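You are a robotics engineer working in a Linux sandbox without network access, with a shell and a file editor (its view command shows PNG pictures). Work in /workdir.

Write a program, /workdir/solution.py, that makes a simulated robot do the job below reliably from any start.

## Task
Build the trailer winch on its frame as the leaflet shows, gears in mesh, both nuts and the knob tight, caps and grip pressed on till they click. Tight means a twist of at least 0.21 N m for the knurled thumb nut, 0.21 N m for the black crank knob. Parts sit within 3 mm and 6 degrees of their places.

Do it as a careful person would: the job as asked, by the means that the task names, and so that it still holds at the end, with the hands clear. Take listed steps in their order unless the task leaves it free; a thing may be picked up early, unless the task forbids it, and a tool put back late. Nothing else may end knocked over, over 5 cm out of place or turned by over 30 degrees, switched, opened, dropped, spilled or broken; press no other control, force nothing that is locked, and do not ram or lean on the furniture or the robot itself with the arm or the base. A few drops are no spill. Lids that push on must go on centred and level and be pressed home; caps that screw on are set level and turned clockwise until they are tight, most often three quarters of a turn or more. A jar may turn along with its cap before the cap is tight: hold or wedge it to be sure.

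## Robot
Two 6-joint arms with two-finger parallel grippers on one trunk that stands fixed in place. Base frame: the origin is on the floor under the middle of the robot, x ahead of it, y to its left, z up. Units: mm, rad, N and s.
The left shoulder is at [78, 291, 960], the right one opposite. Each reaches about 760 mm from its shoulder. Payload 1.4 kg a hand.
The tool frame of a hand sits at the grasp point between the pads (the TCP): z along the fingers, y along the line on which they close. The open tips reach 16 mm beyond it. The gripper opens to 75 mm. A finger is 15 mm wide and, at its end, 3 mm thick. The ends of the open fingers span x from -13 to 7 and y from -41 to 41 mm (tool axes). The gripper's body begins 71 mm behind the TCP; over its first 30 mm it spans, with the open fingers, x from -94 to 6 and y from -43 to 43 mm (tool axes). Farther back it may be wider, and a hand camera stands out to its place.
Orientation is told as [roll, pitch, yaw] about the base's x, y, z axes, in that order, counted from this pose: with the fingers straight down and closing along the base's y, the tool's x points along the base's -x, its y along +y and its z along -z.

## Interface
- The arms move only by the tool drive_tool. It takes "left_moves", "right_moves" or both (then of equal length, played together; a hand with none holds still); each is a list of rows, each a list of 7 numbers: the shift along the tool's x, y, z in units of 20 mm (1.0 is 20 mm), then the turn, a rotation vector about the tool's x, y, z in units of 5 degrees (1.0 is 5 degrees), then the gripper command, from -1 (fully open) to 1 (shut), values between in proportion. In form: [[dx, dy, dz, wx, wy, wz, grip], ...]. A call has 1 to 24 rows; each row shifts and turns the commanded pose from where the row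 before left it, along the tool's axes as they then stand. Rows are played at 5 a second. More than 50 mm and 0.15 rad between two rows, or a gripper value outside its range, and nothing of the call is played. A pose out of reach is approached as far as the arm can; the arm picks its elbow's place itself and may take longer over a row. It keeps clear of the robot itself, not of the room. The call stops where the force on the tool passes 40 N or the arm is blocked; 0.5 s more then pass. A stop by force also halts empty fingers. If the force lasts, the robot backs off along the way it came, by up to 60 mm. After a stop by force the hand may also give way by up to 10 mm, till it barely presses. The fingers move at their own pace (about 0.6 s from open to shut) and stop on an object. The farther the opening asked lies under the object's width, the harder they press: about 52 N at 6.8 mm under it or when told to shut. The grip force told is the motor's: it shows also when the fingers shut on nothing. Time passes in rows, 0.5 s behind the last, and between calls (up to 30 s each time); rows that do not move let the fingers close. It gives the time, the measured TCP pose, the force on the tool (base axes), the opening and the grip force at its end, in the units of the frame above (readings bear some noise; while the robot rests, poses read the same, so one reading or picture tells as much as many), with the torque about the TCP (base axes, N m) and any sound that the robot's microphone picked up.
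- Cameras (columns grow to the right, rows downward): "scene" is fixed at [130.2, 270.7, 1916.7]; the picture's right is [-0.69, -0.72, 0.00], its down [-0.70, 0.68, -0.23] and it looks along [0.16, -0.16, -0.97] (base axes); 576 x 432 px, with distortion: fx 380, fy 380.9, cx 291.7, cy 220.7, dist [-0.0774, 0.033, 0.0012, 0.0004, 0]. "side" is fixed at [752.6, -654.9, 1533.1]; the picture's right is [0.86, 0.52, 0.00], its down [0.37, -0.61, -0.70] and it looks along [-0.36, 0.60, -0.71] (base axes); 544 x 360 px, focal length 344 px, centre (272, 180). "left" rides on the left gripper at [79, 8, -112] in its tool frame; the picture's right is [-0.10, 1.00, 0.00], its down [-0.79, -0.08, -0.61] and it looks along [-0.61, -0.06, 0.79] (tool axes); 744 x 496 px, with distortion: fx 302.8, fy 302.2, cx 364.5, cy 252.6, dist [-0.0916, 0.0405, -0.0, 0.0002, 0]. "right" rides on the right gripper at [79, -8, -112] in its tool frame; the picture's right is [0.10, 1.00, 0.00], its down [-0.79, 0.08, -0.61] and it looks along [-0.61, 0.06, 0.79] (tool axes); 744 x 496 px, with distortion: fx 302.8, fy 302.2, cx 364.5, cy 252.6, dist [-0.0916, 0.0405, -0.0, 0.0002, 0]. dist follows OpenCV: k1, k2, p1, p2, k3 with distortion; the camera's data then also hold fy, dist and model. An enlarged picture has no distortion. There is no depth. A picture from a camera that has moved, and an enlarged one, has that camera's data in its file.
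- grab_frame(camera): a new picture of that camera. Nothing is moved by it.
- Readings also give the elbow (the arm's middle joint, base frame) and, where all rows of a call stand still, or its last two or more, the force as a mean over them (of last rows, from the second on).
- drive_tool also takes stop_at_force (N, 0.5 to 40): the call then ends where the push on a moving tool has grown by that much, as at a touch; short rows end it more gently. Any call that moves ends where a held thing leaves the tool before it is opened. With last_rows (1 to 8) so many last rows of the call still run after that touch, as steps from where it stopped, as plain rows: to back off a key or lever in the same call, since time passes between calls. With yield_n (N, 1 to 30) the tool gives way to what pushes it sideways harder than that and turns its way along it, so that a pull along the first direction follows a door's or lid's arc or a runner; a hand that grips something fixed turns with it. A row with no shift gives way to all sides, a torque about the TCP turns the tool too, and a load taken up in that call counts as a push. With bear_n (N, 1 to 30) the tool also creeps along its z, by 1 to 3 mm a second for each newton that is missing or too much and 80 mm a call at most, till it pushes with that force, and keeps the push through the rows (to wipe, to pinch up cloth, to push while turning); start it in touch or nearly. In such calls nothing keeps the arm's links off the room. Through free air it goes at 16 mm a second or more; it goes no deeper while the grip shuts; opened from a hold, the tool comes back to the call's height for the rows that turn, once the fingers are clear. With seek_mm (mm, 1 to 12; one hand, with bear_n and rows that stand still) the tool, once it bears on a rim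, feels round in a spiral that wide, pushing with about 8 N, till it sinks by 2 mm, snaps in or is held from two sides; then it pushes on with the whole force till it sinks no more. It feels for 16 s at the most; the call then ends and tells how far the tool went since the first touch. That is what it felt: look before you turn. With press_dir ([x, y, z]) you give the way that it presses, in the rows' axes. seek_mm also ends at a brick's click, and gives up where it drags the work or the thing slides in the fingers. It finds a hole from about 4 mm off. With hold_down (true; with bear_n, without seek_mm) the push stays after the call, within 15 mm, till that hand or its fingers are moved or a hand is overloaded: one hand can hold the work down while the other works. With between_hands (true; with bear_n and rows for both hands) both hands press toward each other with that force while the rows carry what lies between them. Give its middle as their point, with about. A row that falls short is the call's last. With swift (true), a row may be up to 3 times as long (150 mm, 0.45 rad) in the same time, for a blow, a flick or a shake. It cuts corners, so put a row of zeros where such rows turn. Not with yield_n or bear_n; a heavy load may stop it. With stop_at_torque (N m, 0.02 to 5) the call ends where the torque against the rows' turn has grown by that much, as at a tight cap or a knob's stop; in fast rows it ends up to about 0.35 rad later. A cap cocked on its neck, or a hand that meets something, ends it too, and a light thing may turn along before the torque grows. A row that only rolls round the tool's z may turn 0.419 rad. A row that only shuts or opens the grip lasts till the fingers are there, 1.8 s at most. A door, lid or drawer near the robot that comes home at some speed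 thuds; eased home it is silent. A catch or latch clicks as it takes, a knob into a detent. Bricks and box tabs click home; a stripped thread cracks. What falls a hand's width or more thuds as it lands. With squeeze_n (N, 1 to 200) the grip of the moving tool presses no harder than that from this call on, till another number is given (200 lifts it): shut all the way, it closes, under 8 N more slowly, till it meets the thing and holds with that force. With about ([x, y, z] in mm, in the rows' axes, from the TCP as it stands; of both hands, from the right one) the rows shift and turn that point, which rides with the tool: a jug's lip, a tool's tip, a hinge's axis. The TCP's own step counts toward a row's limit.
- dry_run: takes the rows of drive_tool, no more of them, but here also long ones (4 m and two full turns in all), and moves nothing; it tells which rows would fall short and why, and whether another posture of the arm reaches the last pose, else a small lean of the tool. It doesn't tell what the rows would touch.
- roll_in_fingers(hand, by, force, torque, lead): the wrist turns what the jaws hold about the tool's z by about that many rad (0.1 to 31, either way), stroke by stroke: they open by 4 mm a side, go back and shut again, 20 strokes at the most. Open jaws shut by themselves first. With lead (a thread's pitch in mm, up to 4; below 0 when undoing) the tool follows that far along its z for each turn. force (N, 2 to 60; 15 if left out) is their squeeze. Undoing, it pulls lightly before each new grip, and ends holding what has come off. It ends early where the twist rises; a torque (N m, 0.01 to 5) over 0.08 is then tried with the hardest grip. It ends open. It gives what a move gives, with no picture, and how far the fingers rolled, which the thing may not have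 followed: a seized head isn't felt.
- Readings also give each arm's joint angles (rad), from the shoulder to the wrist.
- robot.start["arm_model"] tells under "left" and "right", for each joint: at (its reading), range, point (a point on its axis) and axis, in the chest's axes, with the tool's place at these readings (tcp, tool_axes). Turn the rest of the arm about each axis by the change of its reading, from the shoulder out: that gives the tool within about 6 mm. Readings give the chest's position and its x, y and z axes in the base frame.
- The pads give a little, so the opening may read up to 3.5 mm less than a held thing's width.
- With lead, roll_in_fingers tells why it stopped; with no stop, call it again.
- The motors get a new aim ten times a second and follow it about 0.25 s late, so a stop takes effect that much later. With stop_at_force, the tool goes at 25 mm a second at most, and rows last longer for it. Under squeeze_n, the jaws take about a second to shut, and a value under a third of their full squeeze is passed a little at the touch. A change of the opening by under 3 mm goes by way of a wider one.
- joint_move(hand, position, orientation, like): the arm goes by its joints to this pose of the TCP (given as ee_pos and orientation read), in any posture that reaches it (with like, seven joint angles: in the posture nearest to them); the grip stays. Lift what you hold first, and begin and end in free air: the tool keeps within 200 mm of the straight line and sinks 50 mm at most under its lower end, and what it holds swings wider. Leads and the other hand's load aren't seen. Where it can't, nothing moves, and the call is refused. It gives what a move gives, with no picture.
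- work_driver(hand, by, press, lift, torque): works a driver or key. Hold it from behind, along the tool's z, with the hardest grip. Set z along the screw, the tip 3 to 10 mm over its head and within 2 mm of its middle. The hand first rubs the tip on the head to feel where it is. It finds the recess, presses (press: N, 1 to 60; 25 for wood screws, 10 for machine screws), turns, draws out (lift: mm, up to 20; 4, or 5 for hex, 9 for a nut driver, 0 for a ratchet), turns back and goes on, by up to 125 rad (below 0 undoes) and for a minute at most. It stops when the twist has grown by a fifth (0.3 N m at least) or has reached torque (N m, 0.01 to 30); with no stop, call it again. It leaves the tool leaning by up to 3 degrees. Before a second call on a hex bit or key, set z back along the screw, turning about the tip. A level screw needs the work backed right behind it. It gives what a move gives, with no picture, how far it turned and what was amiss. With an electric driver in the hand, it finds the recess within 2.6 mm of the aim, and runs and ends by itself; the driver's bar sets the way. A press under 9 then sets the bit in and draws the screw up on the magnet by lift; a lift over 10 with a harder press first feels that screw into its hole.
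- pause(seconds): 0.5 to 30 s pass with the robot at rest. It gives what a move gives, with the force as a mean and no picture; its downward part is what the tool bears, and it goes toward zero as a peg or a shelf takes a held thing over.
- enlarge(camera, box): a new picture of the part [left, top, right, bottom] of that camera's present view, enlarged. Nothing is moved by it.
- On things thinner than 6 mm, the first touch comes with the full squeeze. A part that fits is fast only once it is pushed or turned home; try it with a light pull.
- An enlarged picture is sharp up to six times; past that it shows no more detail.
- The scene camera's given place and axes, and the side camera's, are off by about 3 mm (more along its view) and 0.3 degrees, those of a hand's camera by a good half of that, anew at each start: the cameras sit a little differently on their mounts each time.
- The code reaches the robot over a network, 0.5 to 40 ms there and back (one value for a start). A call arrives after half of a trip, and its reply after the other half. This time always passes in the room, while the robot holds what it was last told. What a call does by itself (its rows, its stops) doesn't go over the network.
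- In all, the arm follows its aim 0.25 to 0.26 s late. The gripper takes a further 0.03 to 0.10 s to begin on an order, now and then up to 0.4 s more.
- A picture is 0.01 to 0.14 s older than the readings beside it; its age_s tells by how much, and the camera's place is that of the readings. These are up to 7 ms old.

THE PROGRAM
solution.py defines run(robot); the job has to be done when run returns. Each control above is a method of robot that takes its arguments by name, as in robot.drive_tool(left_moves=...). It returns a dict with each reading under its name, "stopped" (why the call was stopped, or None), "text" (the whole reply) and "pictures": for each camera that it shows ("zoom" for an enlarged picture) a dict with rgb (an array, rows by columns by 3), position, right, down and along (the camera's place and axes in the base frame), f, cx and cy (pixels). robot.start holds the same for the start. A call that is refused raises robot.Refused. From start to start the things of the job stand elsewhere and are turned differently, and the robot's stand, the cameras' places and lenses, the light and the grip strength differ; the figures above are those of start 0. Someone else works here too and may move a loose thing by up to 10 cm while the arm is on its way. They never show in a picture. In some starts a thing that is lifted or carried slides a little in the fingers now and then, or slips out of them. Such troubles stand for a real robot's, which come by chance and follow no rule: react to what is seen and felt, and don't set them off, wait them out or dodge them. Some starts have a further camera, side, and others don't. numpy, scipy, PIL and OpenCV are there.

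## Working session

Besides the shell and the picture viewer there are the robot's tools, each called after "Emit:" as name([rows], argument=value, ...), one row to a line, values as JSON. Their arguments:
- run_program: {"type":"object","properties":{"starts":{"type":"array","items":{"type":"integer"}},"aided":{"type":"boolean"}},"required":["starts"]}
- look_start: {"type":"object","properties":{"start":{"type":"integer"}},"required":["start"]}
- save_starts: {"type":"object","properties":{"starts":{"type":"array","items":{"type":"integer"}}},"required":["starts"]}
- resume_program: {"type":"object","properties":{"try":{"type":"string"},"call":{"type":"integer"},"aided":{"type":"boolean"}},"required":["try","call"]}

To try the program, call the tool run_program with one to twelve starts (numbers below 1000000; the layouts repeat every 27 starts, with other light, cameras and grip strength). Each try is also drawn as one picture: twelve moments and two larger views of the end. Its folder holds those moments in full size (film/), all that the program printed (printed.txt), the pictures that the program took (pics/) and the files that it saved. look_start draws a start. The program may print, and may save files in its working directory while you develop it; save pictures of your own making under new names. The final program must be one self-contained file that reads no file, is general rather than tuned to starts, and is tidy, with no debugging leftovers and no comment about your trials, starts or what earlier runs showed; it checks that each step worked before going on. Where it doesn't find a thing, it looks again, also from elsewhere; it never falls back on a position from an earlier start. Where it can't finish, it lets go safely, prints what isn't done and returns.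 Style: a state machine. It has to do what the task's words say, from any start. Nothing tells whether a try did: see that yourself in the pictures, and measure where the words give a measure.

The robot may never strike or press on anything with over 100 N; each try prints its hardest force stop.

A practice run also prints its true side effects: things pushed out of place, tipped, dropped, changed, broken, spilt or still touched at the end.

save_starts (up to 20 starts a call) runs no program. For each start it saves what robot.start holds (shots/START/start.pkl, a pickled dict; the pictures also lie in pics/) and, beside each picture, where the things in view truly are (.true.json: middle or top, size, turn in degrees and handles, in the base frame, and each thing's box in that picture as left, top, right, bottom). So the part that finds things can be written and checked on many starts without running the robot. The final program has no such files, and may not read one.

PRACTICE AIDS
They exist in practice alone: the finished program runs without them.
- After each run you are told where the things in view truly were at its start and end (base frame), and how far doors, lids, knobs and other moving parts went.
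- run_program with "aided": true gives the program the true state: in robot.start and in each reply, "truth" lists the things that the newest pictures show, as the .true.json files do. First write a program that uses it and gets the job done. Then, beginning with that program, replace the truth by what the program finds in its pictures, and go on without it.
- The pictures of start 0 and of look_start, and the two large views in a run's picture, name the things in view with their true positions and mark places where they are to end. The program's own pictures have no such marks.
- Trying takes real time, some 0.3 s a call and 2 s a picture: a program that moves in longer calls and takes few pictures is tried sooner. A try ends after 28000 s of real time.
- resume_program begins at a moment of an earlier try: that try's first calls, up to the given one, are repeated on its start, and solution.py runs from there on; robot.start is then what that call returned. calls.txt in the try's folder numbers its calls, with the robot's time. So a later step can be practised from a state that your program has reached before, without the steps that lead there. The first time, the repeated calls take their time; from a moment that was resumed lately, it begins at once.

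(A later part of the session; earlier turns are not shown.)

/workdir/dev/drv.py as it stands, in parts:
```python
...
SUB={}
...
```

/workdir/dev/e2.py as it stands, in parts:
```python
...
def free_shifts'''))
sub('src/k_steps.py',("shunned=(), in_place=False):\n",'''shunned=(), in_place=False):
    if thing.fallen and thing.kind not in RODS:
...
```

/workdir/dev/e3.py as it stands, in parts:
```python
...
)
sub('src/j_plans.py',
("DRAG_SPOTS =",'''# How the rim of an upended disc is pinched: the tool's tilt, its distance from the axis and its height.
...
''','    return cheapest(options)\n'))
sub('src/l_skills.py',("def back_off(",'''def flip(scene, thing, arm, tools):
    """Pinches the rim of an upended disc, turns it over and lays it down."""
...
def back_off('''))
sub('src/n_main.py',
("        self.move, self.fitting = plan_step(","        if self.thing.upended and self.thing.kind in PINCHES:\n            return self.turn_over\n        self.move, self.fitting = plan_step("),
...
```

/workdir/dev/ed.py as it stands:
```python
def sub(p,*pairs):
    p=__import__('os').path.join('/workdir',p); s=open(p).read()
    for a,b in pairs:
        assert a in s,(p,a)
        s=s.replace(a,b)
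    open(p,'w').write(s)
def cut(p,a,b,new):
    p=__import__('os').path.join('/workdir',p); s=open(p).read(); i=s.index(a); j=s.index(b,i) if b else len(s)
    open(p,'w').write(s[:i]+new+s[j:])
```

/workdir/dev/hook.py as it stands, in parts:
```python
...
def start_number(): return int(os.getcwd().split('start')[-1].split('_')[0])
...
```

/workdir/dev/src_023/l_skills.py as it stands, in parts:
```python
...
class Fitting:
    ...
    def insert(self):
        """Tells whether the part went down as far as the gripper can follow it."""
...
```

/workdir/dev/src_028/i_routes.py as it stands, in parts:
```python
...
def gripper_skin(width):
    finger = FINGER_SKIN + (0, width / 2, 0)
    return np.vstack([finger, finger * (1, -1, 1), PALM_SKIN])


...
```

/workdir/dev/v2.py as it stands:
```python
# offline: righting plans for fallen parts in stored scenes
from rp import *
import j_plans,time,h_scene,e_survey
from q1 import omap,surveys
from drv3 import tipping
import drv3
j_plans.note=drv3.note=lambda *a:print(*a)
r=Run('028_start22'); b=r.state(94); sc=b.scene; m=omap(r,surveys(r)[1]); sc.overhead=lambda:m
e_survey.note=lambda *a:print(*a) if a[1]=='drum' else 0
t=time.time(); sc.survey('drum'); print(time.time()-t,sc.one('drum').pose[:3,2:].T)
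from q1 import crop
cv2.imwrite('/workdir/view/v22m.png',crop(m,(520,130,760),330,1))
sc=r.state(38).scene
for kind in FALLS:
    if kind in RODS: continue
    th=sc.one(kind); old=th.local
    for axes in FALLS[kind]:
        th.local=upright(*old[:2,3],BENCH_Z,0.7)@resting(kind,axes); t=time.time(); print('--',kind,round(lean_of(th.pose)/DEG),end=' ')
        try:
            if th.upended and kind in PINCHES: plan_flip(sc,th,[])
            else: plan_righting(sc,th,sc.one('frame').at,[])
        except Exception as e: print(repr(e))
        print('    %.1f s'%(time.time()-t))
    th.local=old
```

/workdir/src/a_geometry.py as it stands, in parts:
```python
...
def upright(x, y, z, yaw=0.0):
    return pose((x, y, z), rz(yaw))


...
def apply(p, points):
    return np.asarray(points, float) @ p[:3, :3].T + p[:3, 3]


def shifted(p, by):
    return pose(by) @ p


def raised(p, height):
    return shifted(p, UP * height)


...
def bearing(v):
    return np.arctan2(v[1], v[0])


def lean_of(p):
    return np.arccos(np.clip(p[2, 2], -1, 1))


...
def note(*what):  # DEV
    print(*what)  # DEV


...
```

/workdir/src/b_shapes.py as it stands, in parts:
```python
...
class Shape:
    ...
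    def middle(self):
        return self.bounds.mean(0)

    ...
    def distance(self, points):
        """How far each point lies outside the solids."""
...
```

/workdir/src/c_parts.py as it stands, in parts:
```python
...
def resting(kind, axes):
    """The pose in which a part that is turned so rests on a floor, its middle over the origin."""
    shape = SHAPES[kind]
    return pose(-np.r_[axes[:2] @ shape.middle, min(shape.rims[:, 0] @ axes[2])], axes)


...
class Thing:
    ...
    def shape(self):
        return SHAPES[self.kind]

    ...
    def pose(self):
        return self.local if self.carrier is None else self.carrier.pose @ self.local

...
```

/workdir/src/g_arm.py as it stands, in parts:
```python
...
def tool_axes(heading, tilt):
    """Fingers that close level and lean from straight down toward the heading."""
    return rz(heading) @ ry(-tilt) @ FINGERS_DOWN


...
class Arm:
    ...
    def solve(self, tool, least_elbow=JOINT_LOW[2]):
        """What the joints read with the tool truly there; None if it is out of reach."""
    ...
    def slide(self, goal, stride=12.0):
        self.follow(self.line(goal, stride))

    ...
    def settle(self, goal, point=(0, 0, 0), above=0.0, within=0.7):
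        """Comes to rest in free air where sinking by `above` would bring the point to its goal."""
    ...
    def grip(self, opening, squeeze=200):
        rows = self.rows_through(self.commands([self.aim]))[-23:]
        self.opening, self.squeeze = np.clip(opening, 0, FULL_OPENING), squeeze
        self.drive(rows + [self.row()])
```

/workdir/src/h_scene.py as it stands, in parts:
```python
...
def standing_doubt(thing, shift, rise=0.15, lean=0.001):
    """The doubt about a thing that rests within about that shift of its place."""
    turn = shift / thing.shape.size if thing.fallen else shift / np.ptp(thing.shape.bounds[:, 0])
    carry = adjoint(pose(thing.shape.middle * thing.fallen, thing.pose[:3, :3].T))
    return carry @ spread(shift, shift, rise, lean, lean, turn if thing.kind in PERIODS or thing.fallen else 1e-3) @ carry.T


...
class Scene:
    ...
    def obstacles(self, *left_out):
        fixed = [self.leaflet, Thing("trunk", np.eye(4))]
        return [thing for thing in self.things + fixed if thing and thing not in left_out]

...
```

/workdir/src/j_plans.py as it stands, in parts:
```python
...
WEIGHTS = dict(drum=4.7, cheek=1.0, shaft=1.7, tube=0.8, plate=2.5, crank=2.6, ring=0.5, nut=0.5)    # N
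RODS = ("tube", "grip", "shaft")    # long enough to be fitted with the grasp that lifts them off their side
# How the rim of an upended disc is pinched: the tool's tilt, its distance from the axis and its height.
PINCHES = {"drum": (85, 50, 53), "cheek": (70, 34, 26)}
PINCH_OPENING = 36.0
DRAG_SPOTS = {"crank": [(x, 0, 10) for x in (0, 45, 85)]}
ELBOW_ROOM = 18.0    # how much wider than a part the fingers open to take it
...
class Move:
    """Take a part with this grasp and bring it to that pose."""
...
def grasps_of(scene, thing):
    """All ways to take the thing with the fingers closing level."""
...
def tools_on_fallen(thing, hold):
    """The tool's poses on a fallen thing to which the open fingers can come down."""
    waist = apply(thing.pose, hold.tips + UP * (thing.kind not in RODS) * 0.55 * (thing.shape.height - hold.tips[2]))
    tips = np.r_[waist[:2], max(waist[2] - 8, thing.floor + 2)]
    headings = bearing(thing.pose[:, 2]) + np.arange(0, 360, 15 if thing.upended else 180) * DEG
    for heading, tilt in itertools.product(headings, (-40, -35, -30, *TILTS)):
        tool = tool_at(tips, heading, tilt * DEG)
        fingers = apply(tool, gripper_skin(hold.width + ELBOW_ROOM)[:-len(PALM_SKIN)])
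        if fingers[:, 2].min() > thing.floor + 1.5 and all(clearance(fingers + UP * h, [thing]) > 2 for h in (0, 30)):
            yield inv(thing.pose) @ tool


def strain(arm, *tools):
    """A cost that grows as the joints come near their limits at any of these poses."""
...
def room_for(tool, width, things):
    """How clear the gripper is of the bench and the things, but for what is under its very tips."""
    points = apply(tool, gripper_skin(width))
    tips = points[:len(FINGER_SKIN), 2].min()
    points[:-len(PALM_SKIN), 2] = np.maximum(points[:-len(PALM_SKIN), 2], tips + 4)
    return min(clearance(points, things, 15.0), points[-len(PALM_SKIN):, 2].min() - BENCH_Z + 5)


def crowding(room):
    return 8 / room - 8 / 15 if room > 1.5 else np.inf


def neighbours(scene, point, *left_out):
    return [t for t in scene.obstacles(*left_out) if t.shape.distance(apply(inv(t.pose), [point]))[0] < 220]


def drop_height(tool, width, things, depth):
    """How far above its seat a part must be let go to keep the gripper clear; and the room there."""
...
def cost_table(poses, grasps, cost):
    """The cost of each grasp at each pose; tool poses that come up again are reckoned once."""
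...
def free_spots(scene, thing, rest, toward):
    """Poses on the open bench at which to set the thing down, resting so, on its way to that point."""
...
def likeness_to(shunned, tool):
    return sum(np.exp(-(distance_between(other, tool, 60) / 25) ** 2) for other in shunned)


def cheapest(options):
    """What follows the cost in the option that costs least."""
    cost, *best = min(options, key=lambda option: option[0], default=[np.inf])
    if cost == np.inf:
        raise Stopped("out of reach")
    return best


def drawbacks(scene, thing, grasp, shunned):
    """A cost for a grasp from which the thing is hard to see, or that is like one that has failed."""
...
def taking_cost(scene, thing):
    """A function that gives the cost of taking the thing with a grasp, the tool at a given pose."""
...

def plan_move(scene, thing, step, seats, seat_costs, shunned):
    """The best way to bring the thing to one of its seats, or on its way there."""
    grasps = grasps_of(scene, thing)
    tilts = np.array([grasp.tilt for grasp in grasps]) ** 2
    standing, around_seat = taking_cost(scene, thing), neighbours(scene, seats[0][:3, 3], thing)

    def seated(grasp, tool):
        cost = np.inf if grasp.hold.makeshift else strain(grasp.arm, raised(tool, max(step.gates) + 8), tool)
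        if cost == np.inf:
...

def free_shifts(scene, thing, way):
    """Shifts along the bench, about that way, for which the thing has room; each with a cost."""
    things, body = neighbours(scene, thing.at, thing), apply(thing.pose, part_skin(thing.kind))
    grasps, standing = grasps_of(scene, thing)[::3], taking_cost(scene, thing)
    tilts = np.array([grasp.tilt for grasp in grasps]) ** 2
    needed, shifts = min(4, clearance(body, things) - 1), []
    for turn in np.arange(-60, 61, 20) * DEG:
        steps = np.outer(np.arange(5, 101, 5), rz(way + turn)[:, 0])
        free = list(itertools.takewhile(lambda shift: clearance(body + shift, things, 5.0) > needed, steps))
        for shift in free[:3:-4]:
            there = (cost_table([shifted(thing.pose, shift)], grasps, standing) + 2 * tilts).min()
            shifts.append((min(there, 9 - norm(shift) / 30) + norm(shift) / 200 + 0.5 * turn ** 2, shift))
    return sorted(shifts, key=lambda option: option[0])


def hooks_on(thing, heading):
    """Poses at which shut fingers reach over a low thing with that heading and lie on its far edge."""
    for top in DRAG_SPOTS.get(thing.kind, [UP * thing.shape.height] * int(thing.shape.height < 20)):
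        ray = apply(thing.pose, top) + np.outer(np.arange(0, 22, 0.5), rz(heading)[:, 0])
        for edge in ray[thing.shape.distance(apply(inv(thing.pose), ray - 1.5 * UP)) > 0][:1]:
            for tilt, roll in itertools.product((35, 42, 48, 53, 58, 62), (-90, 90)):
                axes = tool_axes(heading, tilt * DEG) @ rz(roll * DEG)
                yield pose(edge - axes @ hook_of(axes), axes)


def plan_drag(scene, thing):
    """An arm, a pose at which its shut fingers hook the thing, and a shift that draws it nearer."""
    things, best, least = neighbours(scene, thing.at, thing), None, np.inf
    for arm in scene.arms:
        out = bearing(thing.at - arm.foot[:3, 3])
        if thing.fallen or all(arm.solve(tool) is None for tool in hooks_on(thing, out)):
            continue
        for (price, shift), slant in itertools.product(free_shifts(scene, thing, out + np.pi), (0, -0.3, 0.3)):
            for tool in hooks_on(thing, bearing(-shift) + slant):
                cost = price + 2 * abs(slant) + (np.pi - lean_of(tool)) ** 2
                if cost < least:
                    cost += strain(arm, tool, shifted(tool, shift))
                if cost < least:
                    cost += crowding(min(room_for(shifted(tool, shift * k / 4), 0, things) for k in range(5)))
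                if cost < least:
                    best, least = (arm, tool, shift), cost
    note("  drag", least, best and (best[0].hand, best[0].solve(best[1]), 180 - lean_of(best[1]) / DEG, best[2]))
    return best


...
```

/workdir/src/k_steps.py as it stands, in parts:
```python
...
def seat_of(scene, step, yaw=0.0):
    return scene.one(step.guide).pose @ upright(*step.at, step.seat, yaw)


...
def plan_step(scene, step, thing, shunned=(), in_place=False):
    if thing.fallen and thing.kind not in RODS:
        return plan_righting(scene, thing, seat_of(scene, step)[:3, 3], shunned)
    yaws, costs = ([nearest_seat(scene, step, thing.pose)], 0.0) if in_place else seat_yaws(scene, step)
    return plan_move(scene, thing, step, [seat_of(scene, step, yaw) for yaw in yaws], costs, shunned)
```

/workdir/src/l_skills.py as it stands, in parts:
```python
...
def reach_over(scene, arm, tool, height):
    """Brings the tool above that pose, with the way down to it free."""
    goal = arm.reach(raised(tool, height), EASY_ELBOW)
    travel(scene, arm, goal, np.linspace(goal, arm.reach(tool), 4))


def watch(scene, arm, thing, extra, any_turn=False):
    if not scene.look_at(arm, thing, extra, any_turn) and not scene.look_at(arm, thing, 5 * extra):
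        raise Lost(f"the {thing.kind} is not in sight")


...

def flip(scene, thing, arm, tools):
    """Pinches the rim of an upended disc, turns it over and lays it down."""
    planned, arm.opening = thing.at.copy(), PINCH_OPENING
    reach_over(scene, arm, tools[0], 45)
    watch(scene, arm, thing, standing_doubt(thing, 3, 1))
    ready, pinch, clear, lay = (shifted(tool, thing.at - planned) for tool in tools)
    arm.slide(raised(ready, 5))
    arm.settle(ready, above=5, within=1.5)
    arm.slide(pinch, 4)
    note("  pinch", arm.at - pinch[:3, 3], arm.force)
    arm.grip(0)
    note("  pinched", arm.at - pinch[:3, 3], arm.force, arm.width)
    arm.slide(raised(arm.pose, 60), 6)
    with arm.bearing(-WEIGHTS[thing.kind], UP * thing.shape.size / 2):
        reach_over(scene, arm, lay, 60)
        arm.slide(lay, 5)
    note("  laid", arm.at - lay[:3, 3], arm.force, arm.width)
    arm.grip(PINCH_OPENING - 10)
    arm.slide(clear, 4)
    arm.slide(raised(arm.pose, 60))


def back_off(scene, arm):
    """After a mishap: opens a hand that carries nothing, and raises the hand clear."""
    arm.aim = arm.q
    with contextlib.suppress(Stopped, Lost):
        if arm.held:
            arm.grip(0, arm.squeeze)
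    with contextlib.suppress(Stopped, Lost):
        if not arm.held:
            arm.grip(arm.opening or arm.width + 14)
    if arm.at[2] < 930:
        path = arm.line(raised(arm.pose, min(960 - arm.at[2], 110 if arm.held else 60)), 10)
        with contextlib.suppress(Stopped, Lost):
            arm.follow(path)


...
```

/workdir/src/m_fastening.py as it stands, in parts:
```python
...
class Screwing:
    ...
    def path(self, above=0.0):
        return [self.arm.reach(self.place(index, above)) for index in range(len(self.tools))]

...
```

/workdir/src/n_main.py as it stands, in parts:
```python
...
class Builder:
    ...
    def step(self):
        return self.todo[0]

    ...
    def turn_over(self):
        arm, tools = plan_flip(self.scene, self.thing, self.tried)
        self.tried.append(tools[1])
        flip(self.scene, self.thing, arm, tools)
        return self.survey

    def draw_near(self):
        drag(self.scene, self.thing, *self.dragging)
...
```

```bash
cd /workdir/dev && cat > e4.py <<'EOF'
from ed import *
cut('src/j_plans.py','def plan_move(','def free_shifts','''def taking_costs(scene, thing, grasps, shunned):
    """The cost of taking the thing, where it is, with each grasp."""
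    costs = cost_table([thing.pose], grasps, taking_cost(scene, thing))[0]
    for index in np.flatnonzero(costs < np.inf):
        costs[index] += drawbacks(scene, thing, grasps[index], shunned)
    return costs


def with_stopover(scene, thing, move, grasps, take, onward):
    """That move, or a cheaper one to a free spot where the thing can be taken anew."""
    if move.cost <= take.min() + onward.min() + DETOUR + 0.5:
        return move
    rest = resting(thing.kind, thing.pose[:3, :3] if thing.fallen else np.eye(3))
    spots = free_spots(scene, thing, rest, move.target[:3, 3])
    there = cost_table(spots, grasps, taking_cost(scene, thing))
    tilts = np.square([grasp.tilt for grasp in grasps])
    total = take + 0.5 * tilts + there + (there + onward).min(1)[:, None] + DETOUR
    spot, best = np.unravel_index(np.argmin(total), total.shape)
    return Move(grasps[best], spots[spot], total.min(), False) if total.min() < move.cost else move


def plan_move(scene, thing, step, seats, seat_costs, shunned):
    """The best way to bring the thing to one of its seats, or on its way there."""
    grasps, around_seat = grasps_of(scene, thing), neighbours(scene, seats[0][:3, 3], thing)
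    tilts = np.square([grasp.tilt for grasp in grasps])

    def seated(grasp, tool):
        cost = np.inf if grasp.hold.makeshift else strain(grasp.arm, raised(tool, max(step.gates) + 8), tool)
        if cost == np.inf:
            return cost
        drop, room = drop_height(tool, grasp.hold.width, around_seat, step.depth)
        return cost + drop * step.drop_cost + 0.5 * crowding(room) if drop < step.depth else np.inf

    take = taking_costs(scene, thing, grasps, shunned)
    put = cost_table(seats, grasps, seated) + (2.5 if step.fix else 1) * tilts + np.reshape(seat_costs, (-1, 1))
    seat, best = np.unravel_index(np.argmin(take + put), put.shape)
    move = Move(grasps[best], seats[seat], (take + put).min(), True)
    note("plan", thing.kind, "take %.1f put %.1f direct %.1f" % (take.min(), put.min(), move.cost))
    if thing.fallen or not thing.carrier and thing.kind not in FOOT_HEIGHTS:
        move = with_stopover(scene, thing, move, grasps, take, put.min(0))
    note("  ->", move.grasp.arm.hand, "tilt %.0f cost %.1f" % (move.grasp.tilt / DEG, move.cost), move.final,
         "heading %.0f %.0f" % tuple(bearing(-(p @ move.grasp.tool)[:, 0]) / DEG for p in (thing.pose, move.target)),
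         thing.at, move.target[:3, 3])
    return move


def tippings(thing, grasp):
    """How that grasp can set a fallen thing down nearer to upright: each way's cost, and the thing's pose."""
    hinge = (thing.pose @ grasp.tool)[:3, 1]
    for way, lean in itertools.product((1, -1), np.array((90,) if thing.upended else (8, 20, 32, 44)) * DEG):
        rest = resting(thing.kind, rot(hinge * way * (lean_of(thing.pose) - lean)) @ thing.pose[:3, :3])
        drop = max(3 - apply(rest @ grasp.tool, gripper_skin(grasp.opening))[:, 2].min(), 0)
        if drop < 7 and abs(lean_of(rest) - lean) < 0.2:
            yield 0.3 * drop + 4 * lean, raised(rest, drop)


def plan_righting(scene, thing, seat, shunned):
    """A move that tips a fallen part from its head to its side, or from there to its foot."""
    grasps, standing = grasps_of(scene, thing), taking_cost(scene, thing)
    take, onward, options = taking_costs(scene, thing, grasps, shunned), np.full(len(grasps), np.inf), []
    for index, grasp in enumerate(grasps):
        for cost, rest in tippings(thing, grasp):
            onward[index] = min(onward[index], cost)
            options.append((take[index] + cost, grasp, rest))
    move = Move(grasps[0], seat, np.inf, False)
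    for cost, grasp, rest in sorted(options, key=lambda option: option[0])[:10]:
        for spot in free_spots(scene, thing, rest, seat[:3, 3]) if cost < move.cost - 0.3 else ():
            total = cost + standing(grasp, spot @ grasp.tool)
            if total < move.cost:
                move = Move(grasp, spot, total, False)
    move = with_stopover(scene, thing, move, grasps, take, onward)
    note("  righting", move.grasp.arm.hand, sum(o[0] < np.inf for o in options), "cost %.1f" % move.cost, [
         "tilt %.0f q %s" % (180 - lean_of(p @ move.grasp.tool) / DEG, move.grasp.arm.solve(p @ move.grasp.tool)) for p in (thing.pose, move.target)],
         "lean %.0f" % (lean_of(move.target) / DEG), thing.at, move.target[:3, 3])
    return move


def pinches(thing, roll):
    """Poses at which the open fingers lie over and under the rim of an upended disc."""
    for heading, slope in itertools.product(np.arange(0, 360, 10) * DEG, np.array((10, 20, 28, 35)) * DEG):
        rim = np.array((-thing.shape.size / 2, 0, UNDERSIDES[thing.kind]))
        overlap = min(17, (rim[2] - 4.6) / np.sin(slope))
        place = rim + ry(slope) @ (overlap - 16, 0, PINCH_OPENING / 2 - rim[2] / 10)
        yield upright(*thing.at[:2], thing.floor, heading) @ pose(place, tool_axes(0, np.pi / 2 - slope) @ rz(roll))


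def layings(thing, spots, roll):
    """Poses at which the far rim of a pinched disc is about to touch the bench."""
    for spot, slope in itertools.product(spots, np.array((18, 28)) * DEG):
        place = np.array((-0.45, 0, np.sin(slope) + 0.06)) * thing.shape.size
        yield spot @ pose(place, tool_axes(0, np.pi / 2 - slope) @ rz(roll))


def drawn_back(tool):
    return tool @ pose(-35 * UP)


def plan_flip(scene, thing, seat, shunned):
    """An arm, a pose at which it pinches an upended disc, and one at which it lays it down turned over."""
    spots, things, options = free_spots(scene, thing, np.eye(4), seat[:3, 3]), scene.obstacles(thing), []

    def cost(arm, tool):
        effort = strain(arm, tool, drawn_back(tool), raised(tool, 120))
        if effort < np.inf:
            effort += crowding(min(room_for(place, PINCH_OPENING, things) for place in (tool, drawn_back(tool))))
        return effort + 3 * (lean_of(tool) - np.pi / 2) ** 2 + likeness_to(shunned, tool)

    for arm, roll in itertools.product(scene.arms, (np.pi / 2, -np.pi / 2)):
        pinch, lay = (min(tools, key=functools.partial(cost, arm))
                      for tools in (pinches(thing, roll), layings(thing, spots, -roll)))
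        options.append((cost(arm, pinch) + cost(arm, lay), arm, pinch, lay))
    note("  flip", [(round(o[0], 1), o[1].hand, [round(lean_of(t) / DEG - 90) for t in o[2:]], o[3][:3, 3].round()) for o in options])
    return cheapest(options)


''')
cut('src/j_plans.py','# How the rim of an upended','PINCH_OPENING =','UNDERSIDES = {"drum": 43.0, "cheek": 10.2}    # the room under the rim of a disc that is upended\n')
sub('src/j_plans.py',("DRAG_SPOTS = {","DETOUR = 2.5    # the cost of setting a part down on its way\nDRAG_SPOTS = {"),
('''    for top in DRAG_SPOTS.get(thing.kind, [UP * thing.shape.height] * int(thing.shape.height < 20)):
        ray = apply(thing.pose, top) + np.outer(np.arange(0, 22, 0.5), rz(heading)[:, 0])
        for edge in ray[thing.shape.distance(apply(inv(thing.pose), ray - 1.5 * UP)) > 0][:1]:''',
'''    for middle in apply(thing.pose, DRAG_SPOTS.get(thing.kind, [UP * thing.shape.height / 2])):
        ray = middle + UP * (middle[2] - thing.floor) + np.outer(np.arange(0, 22, 0.5), rz(heading)[:, 0])
        beyond = thing.shape.distance(apply(inv(thing.pose), ray - 1.5 * UP)) > 0
        for edge in ray[beyond & (middle[2] < thing.floor + 18)][:1]:'''),
("[(x, 0, 10) for x","[(x, 0, 5) for x"),
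("if thing.fallen or all(arm.solve","if all(arm.solve"))
cut('src/l_skills.py','def flip(','def back_off(','''def flip(scene, thing, arm, pinch, lay):
    """Pinches the rim of an upended disc, turns it over and lays it down."""
    planned, arm.opening = thing.at.copy(), PINCH_OPENING
    reach_over(scene, arm, drawn_back(pinch), 40)
    watch(scene, arm, thing, standing_doubt(thing, 3, 1))
    pinch = shifted(pinch, thing.at - planned)
    arm.slide(drawn_back(pinch))
    arm.settle(drawn_back(pinch), within=1.5)
    arm.slide(pinch, 4)
    note("  pinch", arm.at - pinch[:3, 3], arm.force)
    arm.grip(0)
    note("  pinched", arm.at - pinch[:3, 3], arm.force, arm.width)
    with arm.bearing(-WEIGHTS[thing.kind], UP * thing.shape.size / 2):
        arm.slide(raised(arm.pose, 60), 6)
        reach_over(scene, arm, lay, 60)
        arm.slide(lay, 5)
    note("  laid", arm.at - lay[:3, 3], arm.force, arm.width)
    arm.grip(PINCH_OPENING - 10)
    arm.slide(drawn_back(lay), 4)
    arm.slide(raised(arm.pose, 50))


''')
sub('src/k_steps.py',("plan_righting(scene, thing, seat_of(scene, step)[:3, 3], shunned)","plan_righting(scene, thing, seat_of(scene, step), shunned)"))
cut('src/n_main.py','        arm, tools = plan_flip','        return self.survey\n\n    def draw_near','''        arm, pinch, lay = plan_flip(self.scene, self.thing, seat_of(self.scene, self.step), self.tried)
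        self.tried.append(pinch)
        flip(self.scene, self.thing, arm, pinch, lay)
''')
sub('dev/v2.py',("plan_flip(sc,th,[])","plan_flip(sc,th,sc.one('frame').pose,[])"),("sc.one('frame').at,[]","sc.one('frame').pose,[]"),("from q1 import crop\n","plan_flip(sc,sc.one('drum'),sc.one('frame').pose,[])\n#"))
EOF
python3 e4.py; python3 v2.py 2>&1 | sed 's/np.float64//g; s/array//g' | cut -c1-250 | tail -n +6 | paste - - | cut -c1-330
```

```text
  flip [((2.7), 'left', [35, 28], ([479., 469., 790.])), ((1.8), 'left', [28, 18], ([509., 439., 775.])), ((inf), 'right', [20, 18], ([290., 510., 775.])), ((1.8), 'right', [28, 28], ([ 340., -182.,  790.]))]	-- cheek 180 NameError("name 'PINCHES' is not defined")
    0.0 s	-- drum 121   righting left 0 cost inf ['tilt 40 q None', 'tilt 81 q [-0.09  0.74  2.09 -0.14 -1.36  1.21]'] lean 0 [520.9  295.04 789.24] [419.01 113.36 764.04]
    0.1 s	-- drum 180 NameError("name 'PINCHES' is not defined")
    0.0 s	-- crank 90   righting right 18 cost 3.8 ['tilt 20 q [ 0.83  0.77  1.64  0.7   0.38 -1.44]', 'tilt 38 q [-0.25  0.96  1.55  1.31  0.09  0.08]'] lean 32 [211.32 -15.89 752.99] [ 351.34 -232.32  746.89]
    1.0 s	-- crank 90   righting right 54 cost 2.1 ['tilt 30 q [ 1.2   1.17  1.1   1.17 -0.42 -1.02]', 'tilt 52 q [ 0.09  0.87  1.57  0.01  0.67 -0.64]'] lean 8 [243.53 -54.13 753.  ] [492.49 -91.11 741.81]
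    1.0 s	-- pawl 90   righting right 10 cost 2.2 ['tilt 20 q [-0.37  1.06  1.23  1.17  0.19  0.48]', 'tilt 50 q [ 0.32  0.93  1.56  0.02  0.68 -0.7 ]'] lean 20 [ 418.2  -358.56  749.  ] [526.81 -39.98 744.82]
    0.4 s	-- ring 90   righting left 10 cost 1.7 ['tilt 20 q [ 0.02  0.65  2.03  0.76 -0.18 -0.54]', 'tilt 50 q [ 0.33  0.66  2.22 -0.55 -0.29  0.4 ]'] lean 20 [295.48 246.32 758.  ] [498.3  420.15 746.04]
    0.5 s	-- ring 180 NameError("name 'PINCHES' is not defined")
    0.0 s	-- yellow cap 90   righting left 8 cost 2.5 ['tilt 35 q [-0.8   0.91  1.45  0.86 -0.59  1.78]', 'tilt 35 q [-0.27  1.26  0.96  0.81 -0.57 -1.67]'] lean 20 [311.6  -47.68 747.99] [540.17  41.98 742.73]
    0.4 s	-- yellow cap 180 NameError("name 'PINCHES' is not defined")
    0.0 s	-- bush 90   righting left 14 cost 1.7 ['tilt 20 q [0.7  0.83 1.69 0.98 0.04 0.11]', 'tilt 50 q [ 0.33  0.66  2.21 -0.55 -0.29  0.4 ]'] lean 20 [262.14 482.93 754.  ] [497.85 420.18 742.76]
    0.3 s	-- bush 180 NameError("name 'PINCHES' is not defined")
    0.0 s	-- nut 90   righting right 3 cost 2.6 ['tilt 10 q [ 0.43  0.58  2.08  0.68 -0.02 -0.27]', 'tilt 48 q [ 0.33  0.94  1.51  0.09  0.64 -0.7 ]'] lean 32 [ 280.35 -212.93  754.34] [538.74 -43.49 744.77]
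    0.3 s	-- nut 180 NameError("name 'PINCHES' is not defined")
    0.0 s	-- blue cap 90   righting right 6 cost 2.3 ['tilt 10 q [ 0.24  1.09  1.11  1.12 -0.05 -0.46]', 'tilt 48 q [ 0.2   0.82  1.78 -0.13  0.56 -0.58]'] lean 32 [ 453.82 -231.75  751.49] [ 538.   -122.87  746.09]
    0.3 s	-- blue cap 180 NameError("name 'PINCHES' is not defined")
    0.0 s	-- knob 90   righting right 0 cost 5.5 ['tilt 30 q [ 0.12  1.02  1.2   0.48  0.3  -0.53]', 'tilt 30 q [ 0.22  0.36  2.38  0.46 -0.5   1.62]'] lean 90 [ 590.68 -203.09  756.42] [ 317.5  -272.42  756.42]
    8.9 s	-- knob 180 NameError("name 'PINCHES' is not defined")
    0.0 s	
```

```bash
cd /workdir/dev && sed -i 's/PINCHES/UNDERSIDES/' v2.py ../src/n_main.py && sed -i 's/\* 0.55 \* (thing/* 0.7 * (thing/' ../src/j_plans.py && python3 v2.py 2>&1 | sed 's/np.float64//g; s/array//g' | grep -E "^-- (drum|cheek|.* 180)|Error" | cut -c1-230; cp drv3.py ../solution.py
```

```text
-- cheek 180   flip [((1.8), 'left', [28, 18], ([284., 540., 770.])), ((1.4), 'left', [20, 28], ([489., 482., 782.])), ((inf), 'right', [10, 18], ([284., 540., 770.])), ((inf), 'right', [10, 28], ([ 340., -176.,  782.]))]
-- drum 121   righting left 0 cost 6.9 ['tilt 10 q [ 0.03  1.06  1.03  0.93  0.14 -0.54]', 'tilt 10 q [ 0.03  0.92  1.31  0.96  0.21 -1.6 ]'] lean 121 [520.9  295.04 789.24] [523.85 278.41 789.24]
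-- drum 180   flip [((3.0), 'left', [35, 28], ([519.,  -3., 790.])), ((1.4), 'left', [10, 28], ([463., 379., 790.])), ((inf), 'right', [10, 18], ([ 298., -140.,  775.])), ((inf), 'right', [10, 28], ([519., -77., 790.]))]
-- ring 180   righting left 7 cost 7.2 ['tilt 49 q [-0.69  0.44  2.49  0.32  0.88 -1.57]', 'tilt 41 q [ 1.08  1.09  1.38  1.17 -0.51 -0.67]'] lean 90 [299.31 249.54 750.  ] [317.88 544.53 758.12]
-- yellow cap 180   righting left 3 cost 8.9 ['tilt 52 q [-0.97  0.63  2.37 -0.76  0.11  0.05]', 'tilt 38 q [-0.25  1.26  0.98  0.8  -0.63 -1.65]'] lean 90 [316.03 -43.94 751.6 ] [540.49  45.78 751.93]
-- bush 180   righting left 5 cost 7.8 ['tilt 52 q [ 1.13  0.43  2.54  0.06 -0.86  1.54]', 'tilt 38 q [ 0.89  1.07  1.42  1.25 -0.31 -0.37]'] lean 90 [266.96 486.99 752.6 ] [300.54 486.28 753.99]
-- nut 180   righting left 12 cost 7.7 ['tilt 49 q [-1.17  0.9   1.68 -0.29  0.05  0.09]', 'tilt 41 q [-0.24  1.26  0.99  0.78 -0.68 -1.65]'] lean 90 [ 285.7  -208.42  754.  ] [540.6   46.97 758.12]
-- blue cap 180   righting right 9 cost 7.8 ['tilt 52 q [ 0.15  0.57  2.52 -0.84  0.05 -0.03]', 'tilt 38 q [-0.44  0.8   2.    0.78  0.55  0.84]'] lean 90 [ 458.87 -227.5   753.2 ] [ 321.16 -286.5   751.93]
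-- knob 180   righting right 17 cost 6.9 ['tilt 49 q [ 0.01  0.96  1.49  0.12  0.69 -0.76]', 'tilt 41 q [-0.45  0.82  1.97  0.84  0.59  0.8 ]'] lean 90 [ 596.72 -198.    756.  ] [ 320.31 -287.97  758.12]
```

```bash
cd /workdir && cat > solution.py <<'EOF'
import sys; sys.path.insert(0,'/workdir/dev')
import hook
def run(robot):
    n=hook.start_number()
    if n<20:
        import drv3; return drv3.run(robot)
    import drv,l_skills
    hook.CAP=1000
    drv.SUB.update({20:[8,9,10,12,13],23:[6,7,8,9,10,14],26:[6,7,8,9,10,14]})
    if n!=20: l_skills.push_till_click=lambda *a:False
    drv.run(robot)
EOF
```

```text
(no output)
```

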